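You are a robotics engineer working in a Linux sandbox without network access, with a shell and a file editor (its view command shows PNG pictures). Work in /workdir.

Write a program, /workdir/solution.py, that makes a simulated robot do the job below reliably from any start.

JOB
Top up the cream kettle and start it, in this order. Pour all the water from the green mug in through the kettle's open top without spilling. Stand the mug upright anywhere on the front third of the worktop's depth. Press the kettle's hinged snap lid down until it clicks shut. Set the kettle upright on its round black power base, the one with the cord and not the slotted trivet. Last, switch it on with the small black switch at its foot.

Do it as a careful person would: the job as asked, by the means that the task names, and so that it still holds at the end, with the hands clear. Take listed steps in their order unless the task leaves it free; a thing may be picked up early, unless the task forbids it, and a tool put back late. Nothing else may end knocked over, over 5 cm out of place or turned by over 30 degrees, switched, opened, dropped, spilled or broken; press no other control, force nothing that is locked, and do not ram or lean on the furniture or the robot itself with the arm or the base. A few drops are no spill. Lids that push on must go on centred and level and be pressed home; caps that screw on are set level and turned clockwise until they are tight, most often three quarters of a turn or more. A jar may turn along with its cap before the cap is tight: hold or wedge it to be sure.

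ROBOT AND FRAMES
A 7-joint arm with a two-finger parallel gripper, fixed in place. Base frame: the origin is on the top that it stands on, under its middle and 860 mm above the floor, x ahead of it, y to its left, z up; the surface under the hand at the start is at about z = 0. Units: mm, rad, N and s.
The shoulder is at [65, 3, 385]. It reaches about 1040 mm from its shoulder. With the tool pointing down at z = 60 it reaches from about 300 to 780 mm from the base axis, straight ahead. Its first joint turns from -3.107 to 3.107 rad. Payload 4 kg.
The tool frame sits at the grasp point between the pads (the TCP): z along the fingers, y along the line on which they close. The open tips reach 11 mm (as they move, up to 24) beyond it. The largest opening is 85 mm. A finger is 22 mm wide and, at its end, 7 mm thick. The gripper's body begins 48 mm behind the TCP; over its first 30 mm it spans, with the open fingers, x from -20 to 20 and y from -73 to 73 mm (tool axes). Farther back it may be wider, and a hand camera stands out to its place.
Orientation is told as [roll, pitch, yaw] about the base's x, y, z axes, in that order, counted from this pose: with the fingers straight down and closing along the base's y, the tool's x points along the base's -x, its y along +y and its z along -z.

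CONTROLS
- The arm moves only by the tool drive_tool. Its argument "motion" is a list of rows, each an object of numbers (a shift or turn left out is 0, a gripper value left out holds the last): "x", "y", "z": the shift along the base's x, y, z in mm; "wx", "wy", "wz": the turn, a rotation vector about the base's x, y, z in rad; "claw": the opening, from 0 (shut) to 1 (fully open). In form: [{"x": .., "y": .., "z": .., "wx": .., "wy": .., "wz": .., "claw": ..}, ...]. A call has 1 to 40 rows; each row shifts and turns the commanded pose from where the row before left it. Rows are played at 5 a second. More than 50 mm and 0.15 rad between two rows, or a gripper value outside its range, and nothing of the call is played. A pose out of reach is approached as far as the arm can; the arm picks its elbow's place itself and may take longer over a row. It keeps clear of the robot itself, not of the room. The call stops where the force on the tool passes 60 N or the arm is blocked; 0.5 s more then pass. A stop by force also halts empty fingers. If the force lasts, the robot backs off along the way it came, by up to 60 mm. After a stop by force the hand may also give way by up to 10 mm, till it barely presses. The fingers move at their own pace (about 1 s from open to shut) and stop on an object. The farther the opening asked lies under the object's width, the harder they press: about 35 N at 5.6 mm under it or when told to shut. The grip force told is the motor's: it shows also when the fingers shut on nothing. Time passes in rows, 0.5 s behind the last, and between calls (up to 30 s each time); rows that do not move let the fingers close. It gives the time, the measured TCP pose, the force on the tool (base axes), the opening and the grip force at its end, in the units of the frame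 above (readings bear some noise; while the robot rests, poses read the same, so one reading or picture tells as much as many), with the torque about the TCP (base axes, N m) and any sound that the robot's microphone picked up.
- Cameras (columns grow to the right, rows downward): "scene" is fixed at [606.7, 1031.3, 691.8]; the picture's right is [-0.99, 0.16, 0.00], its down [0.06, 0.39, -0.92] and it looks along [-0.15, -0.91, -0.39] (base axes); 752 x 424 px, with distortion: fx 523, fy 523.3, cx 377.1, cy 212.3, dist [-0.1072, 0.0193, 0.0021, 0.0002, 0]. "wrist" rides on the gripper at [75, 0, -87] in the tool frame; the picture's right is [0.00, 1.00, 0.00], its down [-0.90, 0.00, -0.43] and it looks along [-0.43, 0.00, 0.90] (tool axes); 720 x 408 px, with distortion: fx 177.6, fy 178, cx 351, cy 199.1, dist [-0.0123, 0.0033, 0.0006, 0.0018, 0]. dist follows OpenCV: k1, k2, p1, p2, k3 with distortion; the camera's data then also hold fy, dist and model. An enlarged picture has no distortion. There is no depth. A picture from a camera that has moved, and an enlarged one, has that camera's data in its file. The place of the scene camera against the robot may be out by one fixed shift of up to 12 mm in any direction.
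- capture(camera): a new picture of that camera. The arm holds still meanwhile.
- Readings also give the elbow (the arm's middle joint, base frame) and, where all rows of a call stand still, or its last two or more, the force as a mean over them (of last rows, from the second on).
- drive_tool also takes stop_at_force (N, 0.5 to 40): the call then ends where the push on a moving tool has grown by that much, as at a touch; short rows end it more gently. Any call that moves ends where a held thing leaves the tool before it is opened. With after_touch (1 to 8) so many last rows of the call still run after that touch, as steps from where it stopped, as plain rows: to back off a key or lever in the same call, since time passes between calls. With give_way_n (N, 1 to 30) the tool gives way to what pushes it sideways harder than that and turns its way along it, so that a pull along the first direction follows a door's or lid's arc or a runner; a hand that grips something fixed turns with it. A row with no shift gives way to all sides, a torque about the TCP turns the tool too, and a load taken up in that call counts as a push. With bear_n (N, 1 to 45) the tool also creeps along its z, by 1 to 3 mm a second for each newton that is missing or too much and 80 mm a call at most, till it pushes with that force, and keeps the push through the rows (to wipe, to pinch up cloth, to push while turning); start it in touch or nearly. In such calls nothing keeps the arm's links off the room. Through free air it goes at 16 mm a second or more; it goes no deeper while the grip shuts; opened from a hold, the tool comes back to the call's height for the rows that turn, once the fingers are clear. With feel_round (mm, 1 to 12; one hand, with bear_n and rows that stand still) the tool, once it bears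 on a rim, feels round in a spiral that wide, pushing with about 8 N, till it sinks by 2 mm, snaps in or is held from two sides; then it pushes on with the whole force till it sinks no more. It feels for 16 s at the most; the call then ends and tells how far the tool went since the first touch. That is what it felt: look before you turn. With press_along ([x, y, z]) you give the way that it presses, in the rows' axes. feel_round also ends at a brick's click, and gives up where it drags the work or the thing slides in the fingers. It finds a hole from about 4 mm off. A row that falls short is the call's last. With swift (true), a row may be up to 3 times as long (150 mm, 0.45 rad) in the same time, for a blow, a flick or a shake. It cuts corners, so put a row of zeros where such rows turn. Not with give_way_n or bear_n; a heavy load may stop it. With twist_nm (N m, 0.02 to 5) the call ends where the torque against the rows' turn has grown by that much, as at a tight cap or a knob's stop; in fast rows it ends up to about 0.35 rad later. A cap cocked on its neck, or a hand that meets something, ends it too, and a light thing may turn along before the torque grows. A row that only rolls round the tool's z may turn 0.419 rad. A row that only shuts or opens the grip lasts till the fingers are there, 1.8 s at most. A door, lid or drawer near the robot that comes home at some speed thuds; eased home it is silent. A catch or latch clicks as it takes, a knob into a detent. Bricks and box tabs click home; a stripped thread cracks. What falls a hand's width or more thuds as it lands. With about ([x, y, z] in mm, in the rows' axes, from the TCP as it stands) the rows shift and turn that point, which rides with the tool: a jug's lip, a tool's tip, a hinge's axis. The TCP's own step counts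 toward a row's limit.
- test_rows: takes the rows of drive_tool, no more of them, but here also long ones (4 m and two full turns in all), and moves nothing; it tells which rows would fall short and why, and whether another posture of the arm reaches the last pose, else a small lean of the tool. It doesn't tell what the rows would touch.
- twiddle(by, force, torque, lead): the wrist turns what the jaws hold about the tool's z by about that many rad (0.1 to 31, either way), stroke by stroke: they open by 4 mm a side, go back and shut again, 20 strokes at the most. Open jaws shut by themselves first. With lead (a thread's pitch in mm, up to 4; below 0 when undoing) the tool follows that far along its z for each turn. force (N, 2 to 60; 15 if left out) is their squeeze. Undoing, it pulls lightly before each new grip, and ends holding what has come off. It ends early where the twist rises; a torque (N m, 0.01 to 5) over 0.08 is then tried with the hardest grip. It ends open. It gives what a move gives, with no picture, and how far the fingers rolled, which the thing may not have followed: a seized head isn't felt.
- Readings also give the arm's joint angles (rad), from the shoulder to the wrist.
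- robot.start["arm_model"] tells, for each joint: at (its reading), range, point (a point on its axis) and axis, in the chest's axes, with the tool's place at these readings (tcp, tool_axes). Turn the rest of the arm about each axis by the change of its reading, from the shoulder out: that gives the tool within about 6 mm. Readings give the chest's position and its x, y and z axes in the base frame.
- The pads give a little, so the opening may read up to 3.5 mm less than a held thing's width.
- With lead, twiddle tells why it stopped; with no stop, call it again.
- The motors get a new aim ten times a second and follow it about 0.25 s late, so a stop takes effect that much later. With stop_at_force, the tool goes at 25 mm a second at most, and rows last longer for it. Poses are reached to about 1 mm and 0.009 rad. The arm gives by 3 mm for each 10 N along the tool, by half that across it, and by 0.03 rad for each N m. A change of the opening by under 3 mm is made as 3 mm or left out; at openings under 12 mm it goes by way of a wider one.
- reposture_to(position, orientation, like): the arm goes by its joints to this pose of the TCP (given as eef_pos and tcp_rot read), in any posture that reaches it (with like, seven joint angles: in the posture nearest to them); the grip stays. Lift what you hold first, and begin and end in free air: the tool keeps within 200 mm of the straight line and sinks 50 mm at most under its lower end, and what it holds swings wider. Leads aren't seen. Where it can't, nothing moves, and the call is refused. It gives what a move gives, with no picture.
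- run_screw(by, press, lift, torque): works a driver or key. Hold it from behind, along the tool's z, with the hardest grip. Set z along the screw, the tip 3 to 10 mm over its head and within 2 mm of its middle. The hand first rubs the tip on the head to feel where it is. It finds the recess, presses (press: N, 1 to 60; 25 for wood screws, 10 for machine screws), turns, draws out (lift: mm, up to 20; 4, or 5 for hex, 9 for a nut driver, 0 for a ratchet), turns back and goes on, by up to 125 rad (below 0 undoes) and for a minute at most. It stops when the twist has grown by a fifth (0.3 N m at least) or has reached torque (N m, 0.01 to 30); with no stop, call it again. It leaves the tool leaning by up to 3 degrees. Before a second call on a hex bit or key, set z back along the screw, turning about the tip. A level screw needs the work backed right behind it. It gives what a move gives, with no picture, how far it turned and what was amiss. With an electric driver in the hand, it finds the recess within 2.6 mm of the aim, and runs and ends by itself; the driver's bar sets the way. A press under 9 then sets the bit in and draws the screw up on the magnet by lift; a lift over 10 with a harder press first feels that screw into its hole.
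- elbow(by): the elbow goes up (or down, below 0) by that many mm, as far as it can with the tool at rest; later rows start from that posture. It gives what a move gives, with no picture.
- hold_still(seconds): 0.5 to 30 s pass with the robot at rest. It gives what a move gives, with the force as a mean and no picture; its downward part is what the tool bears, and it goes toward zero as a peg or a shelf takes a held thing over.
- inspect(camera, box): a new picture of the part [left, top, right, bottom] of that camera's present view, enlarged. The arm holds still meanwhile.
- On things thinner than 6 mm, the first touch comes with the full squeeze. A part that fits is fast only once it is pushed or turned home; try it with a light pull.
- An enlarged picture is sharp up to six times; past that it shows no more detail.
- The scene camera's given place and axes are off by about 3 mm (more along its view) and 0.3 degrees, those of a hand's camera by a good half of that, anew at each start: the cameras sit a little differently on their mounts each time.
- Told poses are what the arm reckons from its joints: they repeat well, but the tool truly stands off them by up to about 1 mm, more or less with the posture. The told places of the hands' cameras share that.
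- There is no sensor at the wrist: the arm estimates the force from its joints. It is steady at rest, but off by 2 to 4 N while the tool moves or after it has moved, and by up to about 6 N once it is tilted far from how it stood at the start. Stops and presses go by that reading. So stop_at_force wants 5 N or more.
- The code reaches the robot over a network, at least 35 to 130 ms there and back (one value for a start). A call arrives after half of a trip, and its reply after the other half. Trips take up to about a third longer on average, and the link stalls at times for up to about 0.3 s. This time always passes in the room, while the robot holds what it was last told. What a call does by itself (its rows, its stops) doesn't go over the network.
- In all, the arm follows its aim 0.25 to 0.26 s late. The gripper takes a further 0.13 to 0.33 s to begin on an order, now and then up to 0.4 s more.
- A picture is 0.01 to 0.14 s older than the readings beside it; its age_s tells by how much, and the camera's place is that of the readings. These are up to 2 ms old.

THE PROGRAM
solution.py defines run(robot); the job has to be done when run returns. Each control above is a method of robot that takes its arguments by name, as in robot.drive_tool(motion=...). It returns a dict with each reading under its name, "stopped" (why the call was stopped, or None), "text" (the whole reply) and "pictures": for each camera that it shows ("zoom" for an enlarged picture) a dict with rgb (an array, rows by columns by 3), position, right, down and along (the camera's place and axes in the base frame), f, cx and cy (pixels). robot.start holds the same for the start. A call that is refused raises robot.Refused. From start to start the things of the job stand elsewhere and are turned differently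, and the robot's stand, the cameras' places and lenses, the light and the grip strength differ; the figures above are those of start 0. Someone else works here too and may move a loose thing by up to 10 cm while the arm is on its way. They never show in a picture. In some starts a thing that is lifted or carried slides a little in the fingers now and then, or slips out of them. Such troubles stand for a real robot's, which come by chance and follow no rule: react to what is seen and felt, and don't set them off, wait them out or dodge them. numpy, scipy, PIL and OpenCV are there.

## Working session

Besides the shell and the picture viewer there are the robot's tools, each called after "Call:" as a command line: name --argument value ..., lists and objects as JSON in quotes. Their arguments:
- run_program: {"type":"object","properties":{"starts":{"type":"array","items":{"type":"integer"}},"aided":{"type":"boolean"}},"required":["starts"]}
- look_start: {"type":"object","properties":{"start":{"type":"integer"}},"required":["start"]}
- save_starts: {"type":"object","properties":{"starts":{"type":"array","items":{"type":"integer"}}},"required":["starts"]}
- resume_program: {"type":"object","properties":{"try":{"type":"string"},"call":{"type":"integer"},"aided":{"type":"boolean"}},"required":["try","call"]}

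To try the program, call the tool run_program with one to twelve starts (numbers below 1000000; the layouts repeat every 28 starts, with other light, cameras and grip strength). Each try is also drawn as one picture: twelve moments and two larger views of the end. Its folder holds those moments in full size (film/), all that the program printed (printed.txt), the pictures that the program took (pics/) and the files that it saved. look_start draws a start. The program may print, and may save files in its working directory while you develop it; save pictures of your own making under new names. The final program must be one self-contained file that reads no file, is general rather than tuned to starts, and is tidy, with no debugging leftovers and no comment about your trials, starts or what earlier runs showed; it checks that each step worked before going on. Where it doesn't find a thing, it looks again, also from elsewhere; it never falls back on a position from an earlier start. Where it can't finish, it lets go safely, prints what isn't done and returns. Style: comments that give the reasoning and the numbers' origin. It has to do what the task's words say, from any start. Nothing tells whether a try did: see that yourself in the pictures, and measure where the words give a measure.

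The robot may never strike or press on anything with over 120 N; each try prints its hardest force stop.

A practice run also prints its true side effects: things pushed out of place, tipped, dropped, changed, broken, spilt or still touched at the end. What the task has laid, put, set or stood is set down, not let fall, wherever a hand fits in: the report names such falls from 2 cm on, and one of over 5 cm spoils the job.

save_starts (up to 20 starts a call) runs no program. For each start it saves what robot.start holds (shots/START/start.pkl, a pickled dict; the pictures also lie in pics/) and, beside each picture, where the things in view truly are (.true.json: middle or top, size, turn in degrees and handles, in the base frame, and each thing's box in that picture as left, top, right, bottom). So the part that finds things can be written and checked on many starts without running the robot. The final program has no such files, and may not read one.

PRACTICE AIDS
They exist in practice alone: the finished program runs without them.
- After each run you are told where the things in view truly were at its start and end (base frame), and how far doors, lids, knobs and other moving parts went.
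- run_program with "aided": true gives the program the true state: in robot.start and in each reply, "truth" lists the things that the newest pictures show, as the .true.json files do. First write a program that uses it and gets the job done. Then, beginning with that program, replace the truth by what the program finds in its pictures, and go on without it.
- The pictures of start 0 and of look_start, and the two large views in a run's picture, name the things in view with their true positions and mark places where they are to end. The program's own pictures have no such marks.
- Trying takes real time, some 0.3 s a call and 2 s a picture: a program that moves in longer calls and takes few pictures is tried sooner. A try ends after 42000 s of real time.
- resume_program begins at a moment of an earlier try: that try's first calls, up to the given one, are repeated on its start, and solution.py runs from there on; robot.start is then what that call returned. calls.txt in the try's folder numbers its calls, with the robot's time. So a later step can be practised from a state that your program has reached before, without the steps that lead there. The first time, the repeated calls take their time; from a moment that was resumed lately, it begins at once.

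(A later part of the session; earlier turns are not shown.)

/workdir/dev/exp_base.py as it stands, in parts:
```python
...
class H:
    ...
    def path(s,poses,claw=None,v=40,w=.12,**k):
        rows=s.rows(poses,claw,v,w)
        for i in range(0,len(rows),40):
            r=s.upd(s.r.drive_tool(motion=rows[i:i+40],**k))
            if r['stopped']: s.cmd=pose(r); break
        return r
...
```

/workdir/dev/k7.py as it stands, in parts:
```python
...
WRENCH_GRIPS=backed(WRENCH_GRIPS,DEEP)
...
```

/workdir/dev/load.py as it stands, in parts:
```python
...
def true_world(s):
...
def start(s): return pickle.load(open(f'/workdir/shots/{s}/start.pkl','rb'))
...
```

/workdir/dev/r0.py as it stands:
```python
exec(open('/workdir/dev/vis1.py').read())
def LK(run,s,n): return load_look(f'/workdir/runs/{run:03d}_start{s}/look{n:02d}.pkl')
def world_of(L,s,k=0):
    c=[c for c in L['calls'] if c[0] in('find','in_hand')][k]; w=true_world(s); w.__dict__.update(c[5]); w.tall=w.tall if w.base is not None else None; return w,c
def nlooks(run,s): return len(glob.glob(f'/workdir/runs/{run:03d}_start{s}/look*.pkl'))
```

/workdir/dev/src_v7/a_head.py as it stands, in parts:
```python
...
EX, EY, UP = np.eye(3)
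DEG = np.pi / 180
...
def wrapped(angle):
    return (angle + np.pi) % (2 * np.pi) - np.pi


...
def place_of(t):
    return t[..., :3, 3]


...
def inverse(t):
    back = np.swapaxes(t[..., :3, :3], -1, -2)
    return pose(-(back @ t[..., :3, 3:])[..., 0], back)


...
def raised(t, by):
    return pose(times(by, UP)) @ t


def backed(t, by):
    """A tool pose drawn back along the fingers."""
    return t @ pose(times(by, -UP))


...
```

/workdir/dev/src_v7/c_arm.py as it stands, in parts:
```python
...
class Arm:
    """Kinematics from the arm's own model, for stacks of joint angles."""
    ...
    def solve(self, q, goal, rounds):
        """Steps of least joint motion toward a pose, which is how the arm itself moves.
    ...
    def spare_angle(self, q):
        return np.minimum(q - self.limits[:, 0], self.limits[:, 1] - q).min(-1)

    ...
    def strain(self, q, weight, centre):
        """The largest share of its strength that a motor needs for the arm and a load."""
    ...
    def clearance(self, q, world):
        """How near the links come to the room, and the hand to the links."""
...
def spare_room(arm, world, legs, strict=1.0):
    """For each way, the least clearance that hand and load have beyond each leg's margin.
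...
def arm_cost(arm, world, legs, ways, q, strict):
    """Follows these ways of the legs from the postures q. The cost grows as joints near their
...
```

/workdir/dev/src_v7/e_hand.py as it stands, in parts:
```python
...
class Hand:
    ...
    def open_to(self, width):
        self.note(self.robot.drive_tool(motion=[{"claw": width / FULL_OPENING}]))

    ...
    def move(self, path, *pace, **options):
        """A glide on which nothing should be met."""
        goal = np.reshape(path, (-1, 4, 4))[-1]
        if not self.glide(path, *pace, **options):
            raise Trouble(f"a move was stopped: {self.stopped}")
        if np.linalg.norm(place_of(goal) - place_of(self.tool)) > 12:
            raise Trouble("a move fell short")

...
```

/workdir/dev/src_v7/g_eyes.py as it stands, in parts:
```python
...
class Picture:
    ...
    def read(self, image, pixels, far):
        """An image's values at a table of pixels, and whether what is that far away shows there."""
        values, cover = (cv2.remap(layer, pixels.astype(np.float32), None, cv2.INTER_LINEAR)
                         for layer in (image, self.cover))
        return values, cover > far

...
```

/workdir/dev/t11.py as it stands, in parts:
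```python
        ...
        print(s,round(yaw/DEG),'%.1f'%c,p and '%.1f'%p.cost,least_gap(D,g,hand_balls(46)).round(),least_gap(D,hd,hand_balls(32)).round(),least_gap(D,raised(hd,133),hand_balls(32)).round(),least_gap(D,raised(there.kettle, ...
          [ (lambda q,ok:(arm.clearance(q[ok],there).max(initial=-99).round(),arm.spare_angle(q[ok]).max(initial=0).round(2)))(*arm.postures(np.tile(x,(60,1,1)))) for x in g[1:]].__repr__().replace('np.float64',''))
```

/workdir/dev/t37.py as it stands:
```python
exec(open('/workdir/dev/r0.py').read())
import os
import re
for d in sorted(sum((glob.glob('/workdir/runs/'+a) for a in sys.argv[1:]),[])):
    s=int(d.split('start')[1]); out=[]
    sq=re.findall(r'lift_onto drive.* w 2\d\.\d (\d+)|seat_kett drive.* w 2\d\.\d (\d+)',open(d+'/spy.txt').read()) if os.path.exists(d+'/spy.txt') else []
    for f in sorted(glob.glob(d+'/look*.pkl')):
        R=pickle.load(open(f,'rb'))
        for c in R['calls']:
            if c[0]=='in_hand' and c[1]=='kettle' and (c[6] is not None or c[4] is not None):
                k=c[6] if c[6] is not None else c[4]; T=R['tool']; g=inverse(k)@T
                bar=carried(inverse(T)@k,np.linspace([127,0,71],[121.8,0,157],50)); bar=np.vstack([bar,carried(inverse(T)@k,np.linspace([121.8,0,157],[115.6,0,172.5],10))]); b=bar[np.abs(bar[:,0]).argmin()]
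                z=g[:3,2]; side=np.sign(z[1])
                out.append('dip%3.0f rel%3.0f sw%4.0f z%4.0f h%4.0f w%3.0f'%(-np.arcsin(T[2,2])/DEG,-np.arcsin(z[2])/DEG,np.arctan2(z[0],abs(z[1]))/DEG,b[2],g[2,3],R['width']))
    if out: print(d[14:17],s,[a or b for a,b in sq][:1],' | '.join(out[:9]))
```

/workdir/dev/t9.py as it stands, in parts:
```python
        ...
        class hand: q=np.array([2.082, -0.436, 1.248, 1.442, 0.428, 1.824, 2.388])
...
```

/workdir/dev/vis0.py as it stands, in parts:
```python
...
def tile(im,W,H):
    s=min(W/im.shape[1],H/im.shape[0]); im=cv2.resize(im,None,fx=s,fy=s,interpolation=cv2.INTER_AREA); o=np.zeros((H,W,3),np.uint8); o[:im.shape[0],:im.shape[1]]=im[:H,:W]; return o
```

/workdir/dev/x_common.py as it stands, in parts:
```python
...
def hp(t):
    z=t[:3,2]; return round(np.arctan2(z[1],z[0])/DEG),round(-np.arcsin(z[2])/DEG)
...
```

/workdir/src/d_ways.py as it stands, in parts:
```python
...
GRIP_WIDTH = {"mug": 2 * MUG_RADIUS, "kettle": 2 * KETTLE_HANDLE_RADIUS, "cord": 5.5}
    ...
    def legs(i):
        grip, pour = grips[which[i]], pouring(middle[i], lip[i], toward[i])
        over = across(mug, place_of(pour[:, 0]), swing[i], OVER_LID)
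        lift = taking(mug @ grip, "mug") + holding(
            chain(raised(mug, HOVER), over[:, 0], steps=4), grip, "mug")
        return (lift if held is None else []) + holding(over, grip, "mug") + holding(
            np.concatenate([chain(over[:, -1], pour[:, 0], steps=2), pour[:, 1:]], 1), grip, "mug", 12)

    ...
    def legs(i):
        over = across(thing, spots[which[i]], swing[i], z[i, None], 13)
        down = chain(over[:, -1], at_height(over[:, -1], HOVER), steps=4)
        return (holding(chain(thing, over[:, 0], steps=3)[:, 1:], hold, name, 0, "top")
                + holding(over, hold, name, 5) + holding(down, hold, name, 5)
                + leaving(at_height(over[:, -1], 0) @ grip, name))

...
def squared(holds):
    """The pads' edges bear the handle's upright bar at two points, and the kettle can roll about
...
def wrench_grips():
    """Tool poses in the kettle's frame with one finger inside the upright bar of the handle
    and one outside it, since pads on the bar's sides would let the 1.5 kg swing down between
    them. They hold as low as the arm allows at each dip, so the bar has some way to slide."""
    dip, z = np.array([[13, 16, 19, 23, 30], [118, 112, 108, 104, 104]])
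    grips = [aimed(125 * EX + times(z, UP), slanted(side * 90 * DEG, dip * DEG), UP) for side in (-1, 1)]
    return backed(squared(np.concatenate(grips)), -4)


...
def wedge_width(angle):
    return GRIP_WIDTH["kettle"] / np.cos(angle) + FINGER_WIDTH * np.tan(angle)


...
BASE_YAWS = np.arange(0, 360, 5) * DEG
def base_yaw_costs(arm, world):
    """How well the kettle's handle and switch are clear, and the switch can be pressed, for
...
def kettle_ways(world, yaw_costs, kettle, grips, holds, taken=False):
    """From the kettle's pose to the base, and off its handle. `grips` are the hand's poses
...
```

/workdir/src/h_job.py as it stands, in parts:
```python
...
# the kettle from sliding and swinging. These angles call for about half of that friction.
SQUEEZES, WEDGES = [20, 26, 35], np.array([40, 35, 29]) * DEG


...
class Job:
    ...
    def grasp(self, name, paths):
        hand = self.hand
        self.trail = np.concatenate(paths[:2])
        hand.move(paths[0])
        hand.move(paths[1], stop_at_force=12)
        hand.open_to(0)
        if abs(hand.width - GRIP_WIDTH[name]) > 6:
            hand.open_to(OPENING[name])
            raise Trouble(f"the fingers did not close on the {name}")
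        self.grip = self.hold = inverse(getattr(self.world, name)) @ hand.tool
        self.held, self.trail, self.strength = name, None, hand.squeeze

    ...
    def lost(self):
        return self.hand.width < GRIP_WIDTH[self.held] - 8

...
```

```bash
cd /workdir && sed -n '/plan make_ready lift_onto/,$p' runs/063_start650/spy.txt | grep -E "TROUBLE|in_hand|plan (plan lift|make)|lift_onto drive|carry" | cut -c1-170 | sed -n 1,75p
```

```text
    plan make_ready lift_onto_base 2.07 0.3s
    plan make_ready lift_onto_base 0.09 0.2s
    plan make_ready lift_onto_base 1.92 0.3s
    plan make_ready lift_onto_base 0.17 0.2s
    plan make_ready lift_onto_base 2.10 0.3s
    plan make_ready lift_onto_base 0.08 0.2s
    plan make_ready lift_onto_base 2.21 0.3s
    plan make_ready lift_onto_base 0.08 0.2s
    plan make_ready lift_onto_base 1.98 0.3s
    plan make_ready lift_onto_base 0.09 0.2s
    plan make_ready lift_onto_base 1.97 0.3s
    plan make_ready lift_onto_base 0.09 0.2s
    plan make_ready lift_onto_base 2.04 0.3s
    plan make_ready lift_onto_base 0.09 0.2s
    plan make_ready lift_onto_base 2.15 0.3s
    plan make_ready lift_onto_base None 0.0s
    plan make_ready lift_onto_base 0.13 0.2s
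    plan make_ready lift_onto_base 2.55 0.1s
    plan make_ready lift_onto_base 0.16 0.2s
    plan make_ready lift_onto_base 2.20 0.3s
    plan make_ready lift_onto_base 0.09 0.2s
    plan make_ready lift_onto_base 1.98 0.3s
    plan make_ready lift_onto_base 0.17 0.2s
    plan make_ready lift_onto_base 2.15 0.3s
    plan make_ready lift_onto_base 0.10 0.2s
    plan make_ready lift_onto_base 1.92 0.3s
  27 lift_onto drive 220.0 [585 -64 118] F [1 0 0] w 24.2 38   [(kettle, [[668, -26, 98], -160, 0])]
  29 lift_onto drive 223.6 [585 -64 116] F [ 0 -3 -1] w 39.8 2   
  31 lift_onto drive 228.5 [585 -65 135] F [ -1  -1 -18] w 38.6 38   [(kettle, [[669, -26, 120], -160, 2])]
    in_hand kettle at [703 -16  24] chg [ 0 -1  3] [-1 -1  0] ERR [ 1 -1  1] [-1 -1  0] q 0.25 [1109 1689] 0.1s tilt 3
  34 carry drive 231.9 [588 -64 265] F [ -2   0 -17] w 38.2 38   [(kettle, [[672, -27, 246], -161, 0])]
    in_hand kettle at [702 -19 149] chg [-1 -3 -2] [-1  1 -1] ERR [ 0 -2  1] [-1 -1  0] q 0.32 [1103 1684] 0.1s tilt 1
    plan plan lift_onto_base 2.32 0.0s
  37 lift_onto drive 236.2 [ 632 -328  265] F [  0   2 -17] w 38.6 36   [(kettle, [[715, -291, 243], -161, 2])]
    in_hand kettle at [ 748 -287  146] chg [ 7 -8 -1] [-2 -3 -2] ERR [ 2 -5  1] [-1 -1 -1] q 0.23 [1153 1889] 2.7s tilt 3
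    plan plan lift_onto_base None 0.0s
    TROUBLE there is no clear way to reach the base
    in_hand kettle at [706 -24 149] chg [ 2 -3  3] [-1 -1 -1] ERR [ 1 -1  2] [-1 -1  1] q 0.31 [1123 1717] 0.1s tilt 4
    in_hand kettle at [709 -31 148] chg [  2 -11  -3] [-2  1 -3] ERR [ 1 -2  1] [-1 -1  0] q 0.30 [1171 1686] 0.1s tilt 2
  47 carry drive 249.3 [594 -74 144] F [  0   0 -16] w 38.6 36   [(kettle, [[679, -42, 122], -165, 1])]
    in_hand kettle at [710 -36  25] chg [ 1 -4  0] [-1  0 -1] ERR [ 1 -2  1] [-1 -1  0] q 0.26 [1170 1721] 0.1s tilt 1
    plan make_ready lift_onto_base 2.54 0.3s
    plan make_ready lift_onto_base 0.06 0.2s
    plan make_ready lift_onto_base 2.09 0.3s
    plan make_ready lift_onto_base 0.12 0.3s
    plan make_ready lift_onto_base 2.04 0.4s
    plan make_ready lift_onto_base 0.12 0.2s
    plan make_ready lift_onto_base 2.24 0.3s
    plan make_ready lift_onto_base 0.06 0.3s
    plan make_ready lift_onto_base None 0.3s
    plan make_ready lift_onto_base 0.12 0.3s
    plan make_ready lift_onto_base 2.32 0.3s
    plan make_ready lift_onto_base 0.06 0.3s
    plan make_ready lift_onto_base 2.23 0.3s
    plan make_ready lift_onto_base 0.10 0.3s
    plan make_ready lift_onto_base 2.36 0.3s
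    plan make_ready lift_onto_base None 0.0s
    plan make_ready lift_onto_base 0.10 0.2s
    plan make_ready lift_onto_base 2.40 0.3s
    plan make_ready lift_onto_base 0.13 0.3s
    plan make_ready lift_onto_base 2.78 0.2s
    plan make_ready lift_onto_base 0.07 0.3s
    plan make_ready lift_onto_base None 0.3s
    plan make_ready lift_onto_base 0.06 0.3s
    plan make_ready lift_onto_base 2.07 0.3s
    plan make_ready lift_onto_base 0.06 0.3s
    plan make_ready lift_onto_base 2.42 0.3s
    plan make_ready lift_onto_base 2.57 0.4s
    plan make_ready lift_onto_base 0.08 0.3s
    plan make_ready lift_onto_base 2.16 0.4s
    plan make_ready lift_onto_base 0.02 0.3s
    plan make_ready lift_onto_base 2.23 0.4s
    plan make_ready lift_onto_base 0.08 0.3s
    plan make_ready lift_onto_base 2.19 0.4s
    plan make_ready lift_onto_base 0.01 0.3s
```

```bash
cd /workdir && export OMP_NUM_THREADS=1 OPENBLAS_NUM_THREADS=1 && grep -n -B3 "TROUBLE there is no" runs/063_start650/spy.txt | grep LOOK; cat > dev/t40.py <<'E'
exec(open('/workdir/dev/r0.py').read())
run,s,n=map(int,sys.argv[1:4])
R=pickle.load(open(f'/workdir/runs/{run:03d}_start{s}/look{n:02d}.pkl','rb'))
c=[c for c in R['calls'] if c[0]=='in_hand'][0]; w=true_world(s%28); tall=w.tall; w.__dict__.update(c[5]); w.tall=tall
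arm=Arm(start(s%28)); hold=squared(inverse(c[4])@R['tool']); grip=WRENCH_GRIPS[np.argmin(np.abs(WRENCH_GRIPS[:,:3,2]-hold[:3,2]).sum(1))]
if len(sys.argv)>4: grip=WRENCH_GRIPS[int(sys.argv[4])]
print(hp(hold),place_of(hold),R['q'])
yc=base_yaw_costs(arm,w); cost,legs=kettle_ways(w,yc,R['tool']@inverse(hold),grip[None],hold[None],True)
i=np.nonzero(np.isfinite(cost))[0]; L=legs(i)
for strict in (.5,.25,0):
    room=spare_room(arm,w,L,strict); q,f=arm.solve(np.tile(R['q'],(len(i),1)),L[0].path[:,0],6); a=arm_cost(arm,w,L,np.arange(len(i)),q,strict)
    print(strict,[(int(wrapped(BASE_YAWS[k//2])/DEG),round(r),round(x,1)) for k,r,x in zip(i,room,a) if r>0 or np.isfinite(x)])
E
for n in $(grep -B3 "TROUBLE there is no" runs/063_start650/spy.txt | grep LOOK | awk '{print $2}'); do python3 dev/t40.py 63 650 $n 5 | sed 's/np.float64//g'; done
```

```text
60-    LOOK 9 call 39 lift_onto_base>check_hold>look
(88, 17) [122.36   8.1  119.73] [ 0.6   1.43  1.32  1.78  0.13  0.09 -2.08]
0.5 [(170, 8, (inf)), (175, 4, (inf)), (-180, 4, (inf)), (-175, 5, (inf)), (-170, 8, (inf)), (-165, 10, (inf)), (-160, 13, (inf)), (-155, 10, (inf))]
0.25 [(170, 10, (inf)), (175, 6, (inf)), (-180, 5, (inf)), (-175, 7, (inf)), (-170, 9, (inf)), (-165, 12, (inf)), (-160, 15, (inf)), (-155, 11, (inf))]
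0 [(170, 11, (inf)), (175, 7, (inf)), (-180, 7, (inf)), (-175, 8, (inf)), (-170, 11, (inf)), (-165, 13, (inf)), (-160, 16, (inf)), (-155, 13, (inf))]
```

```bash
cd /workdir && export OMP_NUM_THREADS=1 OPENBLAS_NUM_THREADS=1 && cat >> dev/t40.py <<'E'
k=np.nonzero(room>0)[0]
for j in k:
    path=np.concatenate([l.path[j] for l in L]); q=R['q']; o=[]
    for m,t in enumerate(path):
        q2,f=arm.solve(q,t,3); o.append('%s%.2f/%.0f/%.2f'%('' if f else 'X',arm.strain(q2,15*(m<15),place_of(t@inverse(hold))+60*UP),arm.clearance(q2,w),arm.spare_angle(q2))); q=q2
    print(int(wrapped(BASE_YAWS[i[j]//2])/DEG),*o[0:1],*o[10:])
E
python3 dev/t40.py 63 650 9 5 | tail -8;  sed -n '/plan make_ready lift_onto/,$p' runs/063_start650/spy.txt | grep -E "TROUBLE|in_hand|plan plan lift|lift_onto drive|seat_kett drive|carry" | cut -c1-170 | sed -n 17,70p
```

```text
170 0.70/80/0.77 1.02/-27/0.76 1.07/-47/0.73 1.13/-53/0.56 1.13/-81/0.53 1.14/-85/0.48 0.82/-90/0.36 0.81/-81/0.36 0.79/-40/0.45 0.78/3/0.49
175 0.70/80/0.77 1.00/-18/0.77 1.04/-39/0.76 1.09/-50/0.74 1.09/-68/0.67 1.10/-72/0.60 0.79/-78/0.51 0.78/-70/0.47 0.76/-37/0.50 0.74/3/0.53
-180 0.70/80/0.77 0.98/-7/0.79 1.02/-26/0.78 1.06/-42/0.76 1.07/-48/0.69 1.07/-53/0.62 0.76/-59/0.53 0.75/-53/0.49 0.72/-27/0.51 0.70/-2/0.54
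-175 0.70/80/0.77 0.97/6/0.80 1.00/-9/0.79 1.04/-22/0.78 1.05/-27/0.71 1.05/-31/0.63 0.74/-37/0.53 0.73/-32/0.48 0.70/-24/0.51 0.67/-7/0.53
-170 0.70/80/0.77 0.96/17/0.81 1.00/-2/0.81 1.03/-19/0.80 1.03/-32/0.72 1.04/-30/0.63 0.73/-29/0.53 0.71/-20/0.46 0.67/-12/0.48 0.64/2/0.51
-165 0.70/80/0.77 0.96/16/0.82 0.99/-0/0.82 1.03/-14/0.81 1.03/-32/0.72 1.03/-35/0.63 0.72/-37/0.52 0.70/-23/0.43 0.65/12/0.45 0.61/18/0.46
-160 0.70/80/0.77 0.96/17/0.83 0.99/5/0.82 1.03/-3/0.82 1.03/-20/0.73 1.03/-24/0.63 0.71/-28/0.51 0.69/-14/0.39 0.64/18/0.40 0.59/43/0.41
-155 0.70/80/0.77 0.96/23/0.83 1.00/15/0.83 1.04/14/0.83 1.04/-2/0.73 1.04/-5/0.62 0.71/-9/0.50 0.68/2/0.34 0.63/26/0.35 0.58/50/0.35
    in_hand kettle at [710 -36  25] chg [ 1 -4  0] [-1  0 -1] ERR [ 1 -2  1] [-1 -1  0] q 0.26 [1170 1721] 0.1s tilt 1
  108 lift_onto drive 358.3 [555 -24 111] F [ 1 -2 -1] w 24.2 37   [(kettle, [[648, -22, 98], 176, 0])]
  109 seat_kett drive 359.6 [555 -22 111] F [ 0 -1 -1] w 39.4 0   
  110 lift_onto drive 362.0 [555 -24 111] F [-2 -2  0] w 39.8 1   
  111 seat_kett drive 363.6 [555 -25 110] F [-2 -4 -1] w 38.6 36   [(kettle, [[648, -19, 99], 178, 1])]
  112 lift_onto drive 366.0 [555 -23 129] F [ -2  -1 -12] w 40.6 30   [(kettle, [[650, -9, 111], -178, 10])]
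    in_hand kettle at [677 -26  15] chg [3 2 4] [-11  -1   8] ERR [0 0 2] [0 0 0] q 0.22 [780 813] 2.8s tilt 11
    TROUBLE the kettle has slid in the fingers
    in_hand kettle at [678 -25  15] chg [-1 24 -4] [4 1 8] ERR [ 0 -1  2] [-1 -1  0] q 0.22 [799 858] 2.8s tilt 11
  156 lift_onto drive 450.5 [557 -39 111] F [ 2 -3  0] w 24.2 37   [(kettle, [[648, -27, 98], -177, 0])]
  157 seat_kett drive 451.8 [556 -38 111] F [-1 -2  0] w 39.4 0   
  158 lift_onto drive 454.2 [557 -39 111] F [-2 -1  0] w 39.8 1   
  159 seat_kett drive 455.6 [557 -40 110] F [-1 -3  0] w 38.6 31   [(kettle, [[648, -25, 98], -176, 1])]
  160 lift_onto drive 457.8 [556 -39 127] F [  0   0 -16] w 38.6 31   [(kettle, [[649, -27, 117], -178, 2])]
    in_hand kettle at [685 -30  23] chg [ 2 -4  5] [-3 -2 -1] ERR [ 1 -1  2] [-1  0  0] q 0.24 [1008  959] 2.5s tilt 3
  163 carry drive 463.8 [558 -44 260] F [ -2   0 -16] w 44.5 33   [(kettle, [[644, -38, 221], 176, 9])]
    in_hand kettle at [660 -39 120] chg [ -6 -11 -15] [ 1  1 -9] ERR [-2 -5  1] [-1  1 -1] q 0.27 [1524  475] 0.1s tilt 9
    TROUBLE the kettle has slid in the fingers
    in_hand kettle at [663 -36 121] chg [  2 -31  -4] [-6  1 -9] ERR [ 0 -2  0] [0 0 0] q 0.28 [1520  445] 0.1s tilt 8
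    in_hand kettle at [670 -10 126] chg [ 6 -5 -2] [-1 -1 -3] ERR [ 1 -3  1] [-1  0  0] q 0.30 [1341 2095] 0.1s tilt 3
  173 carry drive 473.8 [574 -86 152] F [  0  -2 -16] w 43.7 34   [(kettle, [[645, -28, 123], -149, 1])]
    in_hand kettle at [672 -15  25] chg [ 3 -6  1] [-1 -1 -2] ERR [-1 -2  0] [0 0 0] q 0.26 [1379 2168] 0.1s tilt 1
  213 lift_onto drive 547.5 [574 -84 118] F [0 0 1] w 23.8 39   [(kettle, [[649, -32, 98], -149, 0])]
  214 seat_kett drive 549.0 [574 -84 118] F [0 0 0] w 39.8 0   
  215 lift_onto drive 551.4 [574 -84 117] F [-1 -2 -1] w 40.6 2   
  216 seat_kett drive 552.8 [573 -84 117] F [-2 -2 -2] w 37.8 39   [(kettle, [[649, -33, 98], -149, 0])]
  217 lift_onto drive 555.8 [574 -84 135] F [ -1  -1 -16] w 37.8 39   [(kettle, [[650, -33, 119], -149, 2])]
    in_hand kettle at [679 -17  22] chg [-2 -1  0] [-1  0 -1] ERR [ 0 -2  0] [-1  0  0] q 0.29 [1164 2126] 0.1s tilt 2
  220 carry drive 559.3 [578 -85 267] F [  0  -1 -17] w 37.8 39   [(kettle, [[653, -32, 248], -148, 0])]
    in_hand kettle at [679 -17 151] chg [ 0 -1  0] [0 0 0] ERR [ 0 -1  0] [ 0  0 -1] q 0.32 [1139 2105] 0.1s tilt 0
    plan plan lift_onto_base 2.16 0.0s
  223 lift_onto drive 564.2 [ 625 -339  267] F [ -1   0 -16] w 37.8 39   [(kettle, [[705, -296, 247], -155, 0])]
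    in_hand kettle at [ 736 -286  150] chg [ 4 -5  0] [-1 -1 -2] ERR [ 2 -4  1] [-1  0 -1] q 0.30 [1167 1994] 0.1s tilt 1
    plan plan lift_onto_base 2.16 0.0s
  226 lift_onto drive 568.5 [ 671 -590  264] F [ -1  -2 -14] w 37.8 39   [(kettle, [[756, -559, 244], -162, 1])]
    in_hand kettle at [ 787 -552  146] chg [  4 -10   0] [-2  0 -3] ERR [ 2 -6  0] [-1  0 -2] q 0.30 [1209 1913] 0.1s tilt 2
    plan plan lift_onto_base 2.42 0.0s
  229 lift_onto drive 571.2 [ 672 -588  269] F [ -2  -2 -16] w 37.8 39   [(kettle, [[757, -555, 250], -162, 1])]
  230 lift_onto drive 574.3 [ 671 -588  184] F [ -2   0 -16] w 37.8 39   [(kettle, [[756, -554, 165], -161, 0])]
    in_hand kettle at [ 787 -548   67] chg [ 2 -7  0] [-1 -1 -2] ERR [ 1 -5  1] [-1  0 -1] q 0.27 [1195 1926] 0.1s tilt 1
  233 carry drive 577.0 [ 670 -583  158] F [ -2  -1 -14] w 37.8 38   [(kettle, [[754, -549, 140], -161, 1])]
  235 lift_onto drive 583.2 [ 672 -583  133] F [ -1   0 -10] w 37.8 39 stopped in row 16: the force on the tool changed by as much   [(kettle, [[757, -550, 115], -162, 1]
```

```bash
cd /workdir && export OMP_NUM_THREADS=1 OPENBLAS_NUM_THREADS=1 && python3 - <<'E'
p='src/d_ways.py'; s=open(p).read()
s=s.replace("return backed(squared(np.concatenate(grips)), -4)","return backed(squared(np.concatenate(grips)), 2)")
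open(p,'w').write(s)
p='src/h_job.py'; s=open(p).read()
s=s.replace('''SQUEEZES, WEDGES = [20, 26, 35], np.array([40, 35, 29]) * DEG
''','''SQUEEZES, WEDGES = [20, 26], np.array([40, 35]) * DEG
WEDGE_BITE = 5.5  # gives up to 30 N; a harder squeeze would close the wedge and tip the kettle back
''')
s=s.replace('''        hand.open_to(0)
        hand.move(raised(hand.tool, 18), 20)''','''        hand.open_to(wedge_width(wedge) - WEDGE_BITE)
        hand.move(raised(hand.tool, 18), 20)''')
s=s.replace("return self.hand.width < GRIP_WIDTH[self.held] - 8","return self.hand.width < GRIP_WIDTH[self.held] - 8 or self.hand.squeeze < 3")
open(p,'w').write(s)
E
(ONLY=k WED=40 python3 dev/t9.py 0 6 7 10 13 18 34 35 38 41 46 > /tmp/a.txt & ONLY=k WED=35 python3 dev/t9.py 0 6 7 10 13 18 34 35 38 41 46 > /tmp/b.txt; wait); paste <(sed -E 's/\| yaws [0-9]+ KET//; s/\| sw.*//; s/shift ([0-9]+)mm (-?[0-9]+)deg c[0-9.]+/S\1,\2/g' /tmp/a.txt | awk '{printf "%-70s\n",$0}') <(sed -E 's/\| yaws [0-9]+ KET//; s/\| sw.*//; s/shift ([0-9]+)mm (-?[0-9]+)deg c[0-9.]+/S\1,\2/g' /tmp/b.txt); dev/mk.sh k1.py
```

```text
6  - st 35.7 1.74 (88, 18) yaw -165                                   	6  - st 35.8 1.65 (88, 18) yaw -165 
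7  S16,101 + S0,-17 st 30.4 2.69 (88, 22) yaw -165                    	7  S16,101 + S0,0 st 35.9 2.90 (87, 29) yaw -155 
10  S81,-160 + S30,0 st 30.4 2.32 (88, 22) yaw -155                   	10  S81,-143 + S0,0 st 35.3 2.49 (87, 29) yaw -170 
13  S120,-132 st 32.3 1.11 (88, 18) yaw -160                          	13  S92,-149 st 32.8 1.21 (88, 18) yaw -155 
18  S20,-94 st 35.4 1.69 (88, 18) yaw -160                            	18  S57,-94 + S0,0 st 35.5 2.04 (88, 18) yaw -160 Traceback (most recent call last):
  File "/workdir/dev/t9.py", line 27, in <module>
    arm=Arm(start(s)); w=true_world(s); t=time.time(); o=[s]
            ~~~~~^^^
  File "<string>", line 19, in start
FileNotFoundError: [Errno 2] No such file or directory: '/workdir/shots/34/start.pkl'
Traceback (most recent call last):
  File "/workdir/dev/t9.py", line 27, in <module>
    arm=Arm(start(s)); w=true_world(s); t=time.time(); o=[s]
            ~~~~~^^^
  File "<string>", line 19, in start
FileNotFoundError: [Errno 2] No such file or directory: '/workdir/shots/34/start.pkl'
```

Call:
resume_program --try "057_start680" --call 88 --aided true

```text
start 680: the program ran to its end; ended at 308 s after 87 calls; force stops 0; side effects: none; picture: runs/065_start680/film.png
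truly, at the start (base frame, mm): mug middle [363.0, -58.0, 48.0], turned 169.0 degrees; kettle middle [793.0, 15.0, 98.0], turned 162.0 degrees; worktop top [114.0, -32.0, 0.0], turned 180.0 degrees; kettle lid middle [772.0, 22.0, 256.0], turned to 81.9 degrees (shut 0.0, open 82.0); kettle base top [767.0, -496.0, 17.0], turned 180.0 degrees; kettle switch middle [800.0, 115.0, 22.0], turned to -0.0 degrees (shut 0.0, open 14.0); tumbler middle [450.0, -560.0, 626.0], turned 180.0 degrees; mug middle [310.0, -560.0, 628.0], turned 155.0 degrees
truly, at the end (base frame, mm): mug middle [429.0, -37.0, 48.0], turned -119.0 degrees; kettle middle [739.0, -506.0, 114.0], turned -167.0 degrees; worktop top [114.0, -32.0, 0.0], turned 180.0 degrees; kettle lid middle [767.0, -500.0, 215.0], turned to -0.0 degrees (shut 0.0, open 82.0); kettle base top [767.0, -496.0, 17.0], turned 180.0 degrees; kettle switch middle [695.0, -418.0, 29.0], turned to 14.0 degrees (shut 0.0, open 14.0); aubergine middle [569.0, -350.0, 62.0], turned -168.0 degrees; kettle base middle [767.0, -496.0, 12.0], turned 160.0 degrees; aubergine middle [549.0, -235.0, 63.0], turned 172.0 degrees; wooden board middle [520.0, -290.0, 11.0], turned -177.0 degrees; kettle base plug middle [600.0, -631.0, 160.0], turned 180.0 degrees; kettle base cord middle [625.0, -604.0, 38.0]; trivet middle [470.0, -525.0, 9.0], turned 180.0 degrees; onion middle [395.0, -350.0, 61.0], turned 180.0 degrees; garlic bulb middle [390.0, -240.0, 48.0], turned 180.0 degrees; top wide drawer middle [662.0, -96.0, -128.0], slid to 0.0 (shut 0.0, open 380.0)
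truly, parts that move: kettle lid turns from 0 (shut) to 82 (open) degrees: 81.9 at the start, -0 to 81.9 on the way, -0 at the end; kettle switch turns from 0 (shut) to 14 (open) degrees: -0 at the start, -0 to 14 on the way, 14 at the end; kitchen scale tare button slides from 0 (shut) to 2 (open) mm: -0 at the start, -0 to -0 on the way, -0 at the end; top wide drawer slides from 0 (shut) to 380 (open) mm: 0 at the start, 0 to 0 on the way, 0 at the end
Done.
calls 87 real 242 cpu 12
```

Call:
resume_program --try "042_start650" --call 90 --aided true

```text
start 650: the program ran to its end; ended at 286 s after 66 calls; force stops 0; side effects: none; picture: runs/066_start650/film.png
truly, at the start (base frame, mm): mug middle [370.0, 28.0, 48.0], turned -172.0 degrees; kettle middle [669.0, -26.0, 98.0], turned -161.0 degrees; worktop top [114.0, -32.0, 0.0], turned 180.0 degrees; kettle lid middle [649.0, -33.0, 256.0], turned to 81.9 degrees (shut 0.0, open 82.0); kettle base top [784.0, -538.0, 17.0], turned 102.0 degrees; kettle switch middle [615.0, 57.0, 22.0], turned to -0.0 degrees (shut 0.0, open 14.0); tumbler middle [450.0, -560.0, 626.0], turned 180.0 degrees; mug middle [310.0, -560.0, 628.0], turned 155.0 degrees; onion middle [395.0, -350.0, 61.0], turned 180.0 degrees; garlic bulb middle [390.0, -240.0, 48.0], turned 180.0 degrees; aubergine middle [549.0, -235.0, 63.0], turned 172.0 degrees; aubergine middle [569.0, -350.0, 62.0], turned -168.0 degrees
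truly, at the end (base frame, mm): mug middle [317.0, -34.0, 48.0], turned -103.0 degrees; kettle middle [758.0, -551.0, 114.0], turned -162.0 degrees; worktop top [114.0, -32.0, 0.0], turned 180.0 degrees; kettle lid middle [784.0, -542.0, 215.0], turned to -0.0 degrees (shut 0.0, open 82.0); kettle base top [784.0, -538.0, 17.0], turned 102.0 degrees; kettle switch middle [705.0, -467.0, 29.0], turned to 14.0 degrees (shut 0.0, open 14.0); aubergine middle [569.0, -350.0, 62.0], turned -168.0 degrees; kettle base cord middle [633.0, -548.0, 51.0]; kettle base plug middle [600.0, -631.0, 160.0], turned 180.0 degrees; kettle base middle [784.0, -538.0, 12.0], turned 82.0 degrees; aubergine middle [549.0, -235.0, 63.0], turned 172.0 degrees; wooden board middle [520.0, -290.0, 11.0], turned -177.0 degrees; trivet middle [470.0, -525.0, 9.0], turned 180.0 degrees; onion middle [395.0, -350.0, 61.0], turned 180.0 degrees; garlic bulb middle [390.0, -240.0, 48.0], turned 180.0 degrees
truly, parts that move: kettle lid turns from 0 (shut) to 82 (open) degrees: 81.9 at the start, -0 to 81.9 on the way, -0 at the end; kettle switch turns from 0 (shut) to 14 (open) degrees: -0 at the start, -0 to 14 on the way, 14 at the end; top wide drawer slides from 0 (shut) to 380 (open) mm: 0 at the start, 0 to 0 on the way, 0 at the end; kitchen scale tare button slides from 0 (shut) to 2 (open) mm: -0 at the start, -0 to -0 on the way, -0 at the end
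Done.
calls 66 real 211 cpu 16
```

Call:
resume_program --try "057_start675" --call 72 --aided true

```text
start 675: the program ran to its end; ended at 264 s after 75 calls; force stops 0; side effects: none; picture: runs/067_start675/film.png
truly, at the start (base frame, mm): mug middle [308.0, -72.0, 48.0], turned -132.0 degrees; kettle middle [699.0, -8.0, 98.0], turned -176.0 degrees; kettle lid middle [677.0, -10.0, 256.0], turned to 81.9 degrees (shut 0.0, open 82.0); kettle base top [667.0, -496.0, 17.0], turned -180.0 degrees; kettle switch middle [668.0, 87.0, 22.0], turned to -0.0 degrees (shut 0.0, open 14.0)
truly, at the end (base frame, mm): mug middle [302.0, -40.0, 48.0], turned -105.0 degrees; kettle middle [642.0, -513.0, 114.0], turned -144.0 degrees; kettle lid middle [665.0, -497.0, 215.0], turned to -0.0 degrees (shut 0.0, open 82.0); kettle base top [667.0, -496.0, 17.0], turned -180.0 degrees; kettle switch middle [567.0, -449.0, 29.0], turned to 14.0 degrees (shut 0.0, open 14.0); aubergine middle [470.0, -350.0, 62.0], turned -168.0 degrees; kettle base middle [667.0, -496.0, 12.0], turned 160.0 degrees; kettle base plug middle [500.0, -631.0, 160.0], turned -180.0 degrees; aubergine middle [449.0, -235.0, 63.0], turned 172.0 degrees; kettle base cord middle [525.0, -604.0, 38.0]; wooden board middle [420.0, -290.0, 11.0], turned -177.0 degrees; trivet middle [370.0, -525.0, 9.0], turned -180.0 degrees; onion middle [295.0, -350.0, 61.0], turned -180.0 degrees; garlic bulb middle [290.0, -240.0, 48.0], turned -180.0 degrees; top wide drawer middle [562.0, -96.0, -128.0], slid to 0.0 (shut 0.0, open 380.0)
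truly, parts that move: kettle lid turns from 0 (shut) to 82 (open) degrees: 81.9 at the start, -0 to 81.9 on the way, -0 at the end; kettle switch turns from 0 (shut) to 14 (open) degrees: -0 at the start, -0 to 14 on the way, 14 at the end; top wide drawer slides from 0 (shut) to 380 (open) mm: 0 at the start, 0 to 0 on the way, 0 at the end
Done.
calls 75 real 220 cpu 14
```

```bash
cd /workdir && export OMP_NUM_THREADS=1 OPENBLAS_NUM_THREADS=1 && python3 dev/t37.py '06[567]*' | tr '|' '\n'; for r in 065_start680 066_start650 067_start675; do grep -E "(lift_onto|seat_kett|carry) +drive" runs/$r/spy.txt | sed -E 's/ +/ /g; s/\[\(kettle, \[\[[^]]*\], -?[0-9]+, (-?[0-9]+)\]\).*/tilt \1/' | awk '{ $1="";$2="";$3="";$4=""; print }' | sed -E 's/\[[^]]*\] F//' | tr -s ' ' | tr '\n' ';' | cut -c1-480; echo; done; cp -r src dev/src_v8
```

```text
065 680 ['43'] dip 22 rel 22 sw   2 z   2 h 105 w 44 
 dip 22 rel 22 sw   2 z   1 h 106 w 44 
 dip 22 rel 22 sw   0 z   1 h 106 w 44 
 dip 22 rel 22 sw   1 z   1 h 106 w 44 
 dip 22 rel 22 sw   1 z   2 h 105 w 44
066 650 ['38'] dip 16 rel 15 sw   1 z  -2 h 112 w 44 
 dip 16 rel 16 sw   0 z  -2 h 113 w 44 
 dip 16 rel 16 sw  -1 z  -2 h 113 w 44 
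 dip 15 rel 16 sw   0 z  -2 h 114 w 45 
 dip 16 rel 15 sw   0 z  -2 h 113 w 45
067 675 ['26'] dip 18 rel 18 sw   1 z  -0 h 109 w 49 
 dip 18 rel 18 sw   1 z  -0 h 109 w 49 
 dip 18 rel 18 sw   1 z   0 h 109 w 50 
 dip 18 rel 18 sw   1 z   0 h 114 w 50 
 dip 18 rel 18 sw   2 z  -0 h 114 w 50
 [1 1 1] w 23.5 43 tilt 0; [-1 1 1] w 44.5 0; [ 1 0 -2] w 45.2 2; [-4 1 1] w 42.0 18 tilt 1; [ -1 0 -14] w 43.5 24 tilt 1; [ -1 0 -15] w 44.0 24 tilt 1; [ -2 0 -14] w 44.0 25 tilt 1; [ -2 -1 -14] w 44.0 25 tilt 0; [ -1 0 -14] w 44.0 24 tilt 0; [ 0 0 -15] w 44.0 26 tilt 0; [ -1 0 -14] w 44.0 25 tilt 0; [-1 0 -8] w 44.0 26 stopped in row 17: the force on the tool changed by as much tilt 1;

 [2 1 0] w 23.8 38; [ 0 0 -1] w 44.9 0 tilt 0; [-1 -2 0] w 45.2 2; [-2 -1 0] w 43.7 20; [ -2 -1 -17] w 44.1 21 tilt 1; [ -1 0 -18] w 44.1 21 tilt 0; [ -1 -1 -16] w 44.5 22 tilt 1; [ 0 1 -17] w 44.9 23 tilt 0; [ 0 0 -16] w 44.9 23 tilt 0; [ 0 0 -15] w 44.9 23 tilt 1; [ 1 -1 -15] w 44.9 23 tilt 1; [ -1 -1 -11] w 44.9 24 stopped in row 16: the force on the tool changed by as much tilt 1;

 [ 6 1 -2] w 23.7 26 tilt 0; [ 3 0 -2] w 48.1 0; [4 2 0] w 58.0 0; [4 2 0] w 48.3 15 tilt 0; [ 4 1 -17] w 49.2 17 tilt 0; [ 4 1 -17] w 49.2 18 tilt 0; [ 3 1 -16] w 49.7 18 tilt 0; [ 4 2 -18] w 49.9 27 tilt 1; [ 3 3 -15] w 49.7 25 tilt 0; [ 4 2 -15] w 49.7 26 tilt 0; [ 4 2 -15] w 49.7 25 tilt 1; [ 3 2 -11] w 49.7 25 stopped in row 14: the force on the tool changed by as much tilt 1;
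```

```bash
cd /workdir && sed -n '/plan make_ready lift_onto/,$p' runs/067_start675/spy.txt | cut -c1-170 | sed -n 1,16p; sed -n 30,45p runs/067_start675/calls.txt | cut -c1-200
```

```text
    plan make_ready lift_onto_base 0.83 0.3s
  30 come_to drive 182.4 [603  74 137] F [ 4  0 -2] w 46.5 0   
    LOOK 6 call 32 lift_onto_base>come_to>look
    find kettle at [731  -9   0] chg [ 0 -2  0] [0 0 1] ERR [ 1 -3  0] [0 0 1] q 0.36 [1816  353] 0.1s lid 0
  33 grasp drive 183.8 [603  69 136] F [ 4  1 -2] w 46.5 0   
  34 grasp drive 188.0 [606 -16 109] F [ 3  1 -2] w 46.5 0   
  35 lift_onto drive 189.5 [606 -16 109] F [ 6  1 -2] w 23.7 26   [(kettle, [[698, -8, 98], -176, 0])]
  36 seat_kett drive 190.9 [605 -17 109] F [ 3  0 -2] w 48.1 0   
  37 lift_onto drive 195.0 [606 -15 109] F [4 2 0] w 58.0 0   
  38 seat_kett drive 196.6 [606 -16 109] F [4 2 0] w 48.3 15   [(kettle, [[698, -8, 98], -175, 0])]
  39 lift_onto drive 199.3 [606 -17 127] F [  4   1 -17] w 49.2 17   [(kettle, [[698, -10, 116], -176, 0])]
    LOOK 7 call 41 lift_onto_base>check_hold>look
    in_hand kettle at [729 -10  19] chg [ 0 -1  4] [ 0 -1 -1] ERR [ 0 -2  1] [0 0 0] q 0.32 [1269 1006] 0.1s tilt 0
  42 carry drive 202.4 [609 -17 257] F [  4   1 -17] w 49.2 18   [(kettle, [[701, -10, 246], -176, 0])]
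  43 look captu [(kettle, [[701, -9, 247], -176, 0])]
    LOOK 8 call 44 lift_onto_base>check_hold>look
30 55.5 s drive_tool
31 58.5 s hold_still
32 58.6 s capture
33 58.7 s capture
34 65.0 s drive_tool
35 65.1 s capture
36 65.2 s capture
37 66.8 s drive_tool
38 72.2 s drive_tool
39 72.2 s capture
40 72.3 s capture
41 76.7 s drive_tool
42 76.7 s capture
43 76.8 s capture
44 78.5 s drive_tool
45 81.5 s drive_tool
```

```bash
cd /workdir && export OMP_NUM_THREADS=1 OPENBLAS_NUM_THREADS=1 && (ONLY=k WED=40 python3 dev/t9.py 0 7 7 7 7 7 10 10 10 10 10 6 6 18 18 > /tmp/a.txt & ONLY=k WED=35 python3 dev/t9.py 0 7 7 7 7 7 10 10 10 10 10 6 6 18 18 > /tmp/b.txt; wait); paste <(sed -E 's/\| yaws [0-9]+ KET//; s/\| sw [0-9.]+//; s/shift ([0-9]+)mm (-?[0-9]+)deg c[0-9.]+/S\1,\2/g' /tmp/a.txt | awk '{printf "%-70s\n",$0}') <(sed -E 's/\| yaws [0-9]+ KET//; s/\| sw [0-9.]+//; s/shift ([0-9]+)mm (-?[0-9]+)deg c[0-9.]+/S\1,\2/g' /tmp/b.txt); grep -E "plan (make_ready|plan) lift" runs/062_start679/spy.txt | awk '{printf "%s ",$4}'
```

```text
7  S46,101 + S0,0 + S0,0 NONE 9s                                      	7  S41,101 + S0,-17 st 31.5 2.01 (87, 29) yaw -155  7s
7  S36,101 + S35,0 st 35.2 2.26 (88, 18) yaw -150  8s                 	7  S16,101 + S0,-17 st 32.6 2.20 (87, 29) yaw -170  7s
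7  S16,84 + S46,17 st 34.2 2.16 (88, 18) yaw -155  9s                 	7  S16,84 st 33.6 2.04 (87, 29) yaw -170  8s
7  S41,101 + S0,-17 st 32.0 2.45 (87, 29) yaw -165  7s                	7  S46,101 + S30,0 st 35.1 2.08 (88, 22) yaw -155  6s
7  S16,101 + S0,0 st 35.9 3.12 (89, 15) yaw -160  9s                  	7  S16,84 st 31.8 2.14 (87, 29) yaw -145  9s
10  S81,-143 + S30,0 st 35.9 3.04 (87, 29) yaw -165  6s               	10  S97,-143 st 34.8 1.96 (88, 18) yaw -160  7s
10  S81,-160 st 34.3 2.44 (87, 29) yaw -175  9s                       	10  S75,-160 + S69,17 st 34.8 1.99 (88, 18) yaw -160  6s
10  S97,-143 + S46,0 st 35.4 2.24 (88, 18) yaw -150  5s               	10  S109,-143 st 35.1 2.08 (89, 15) yaw -150  6s
10  S53,-143 + S60,0 st 34.8 2.37 (89, 12) yaw -155  6s               	10  S53,-143 st 34.6 2.10 (88, 18) yaw -160  6s
10  S75,-143 + S30,0 st 35.2 2.16 (89, 15) yaw -155  8s               	10  S81,-143 + S30,0 st 34.7 2.19 (88, 18) yaw -165  5s
6  - st 35.7 1.76 (88, 18) yaw -165  6s                               	6  - st 35.7 1.74 (88, 18) yaw -170  5s
6  - st 35.6 1.78 (89, 15) yaw -160  5s                               	6  - st 35.8 1.65 (88, 18) yaw -165  5s
18  S54,-94 st 35.8 1.82 (88, 18) yaw -155  2s                        	18  S20,-94 st 35.8 1.81 (88, 18) yaw -155  3s
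18  S57,-94 + S0,0 st 35.8 2.03 (88, 18) yaw -155  4s                 	18  S54,-94 st 35.8 1.81 (88, 18) yaw -155  3s
None 0.42 2.26 0.41 1.83 0.48 2.31 0.35 1.93 0.42 2.29 0.47 2.26 None 0.41 2.79 0.35 2.41 None 1.79 1.52 1.40 1.40 
```

```bash
cd /workdir && ls && ls dev | head -100 && cat dev/mk.sh && cat dev/clean.sh && wc -l src/*
```

```text
__pycache__
dev
pics
runs
shots
solution.py
src
start0
view
__pycache__
cal.py
cal2.py
cams.pkl
clean.sh
e1.py
e2.py
e3.py
e4.py
exp_base.py
f_models_param.py
fallback1.py
h_job_draw.py
k1.py
k2.py
k3.py
k4.py
k5.py
k6.py
k7.py
kin0.py
last.py
lib0.py
lk.py
load.py
log.py
looks.py
mk.sh
mont.py
onbase.pkl
par.json
par_base.json
par_kettle.json
par_mug.json
pr.sh
r0.py
r1.py
r2.py
r3.py
r4.py
r5.py
r6.py
r7.py
r8.py
src_topbar
src_v1
src_v2
src_v3
src_v4
src_v5
src_v6
src_v7
src_v8
stub.py
summ.py
t1.py
t10.py
t11.py
t12.py
t13.py
t14.py
t15.py
t16.py
t17.py
t18.py
t19.py
t2.py
t20.py
t21.py
t22.py
t23.py
t24.py
t25.py
t26.py
t27.py
t28.py
t29.py
t3.py
t30.py
t31.py
t32.py
t33.py
t34.py
t35.py
t36.py
t37.py
t38.py
t39.py
t4.py
t40.py
t5.py
t6.py
t7.py
t8.py
t9.py
tru.py
truth.py
v1.py
v10.py
v11.py
#!/bin/bash
cd /workdir; for f in src/?_*.py dev/x_common.py dev/$1; do cat $f; echo; echo; done > solution.py
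#!/bin/bash
cd /workdir; python3 - <<'PY'
import glob,re
s="\n\n\n".join(open(f).read().strip("\n") for f in sorted(glob.glob("src/?_*.py")))+"\n"
s=re.sub(r"\n *self\.(score|match|other) = [^\n=]*\n","\n",s)
s=s.replace("still = self.match = ","still = ")
open("solution.py","w").write(s)
PY
   146 src/a_head.py
   240 src/b_shapes.py
   244 src/c_arm.py
   345 src/d_ways.py
    69 src/e_hand.py
    66 src/f_models.py
   442 src/g_eyes.py
   457 src/h_job.py
  2009 total
```

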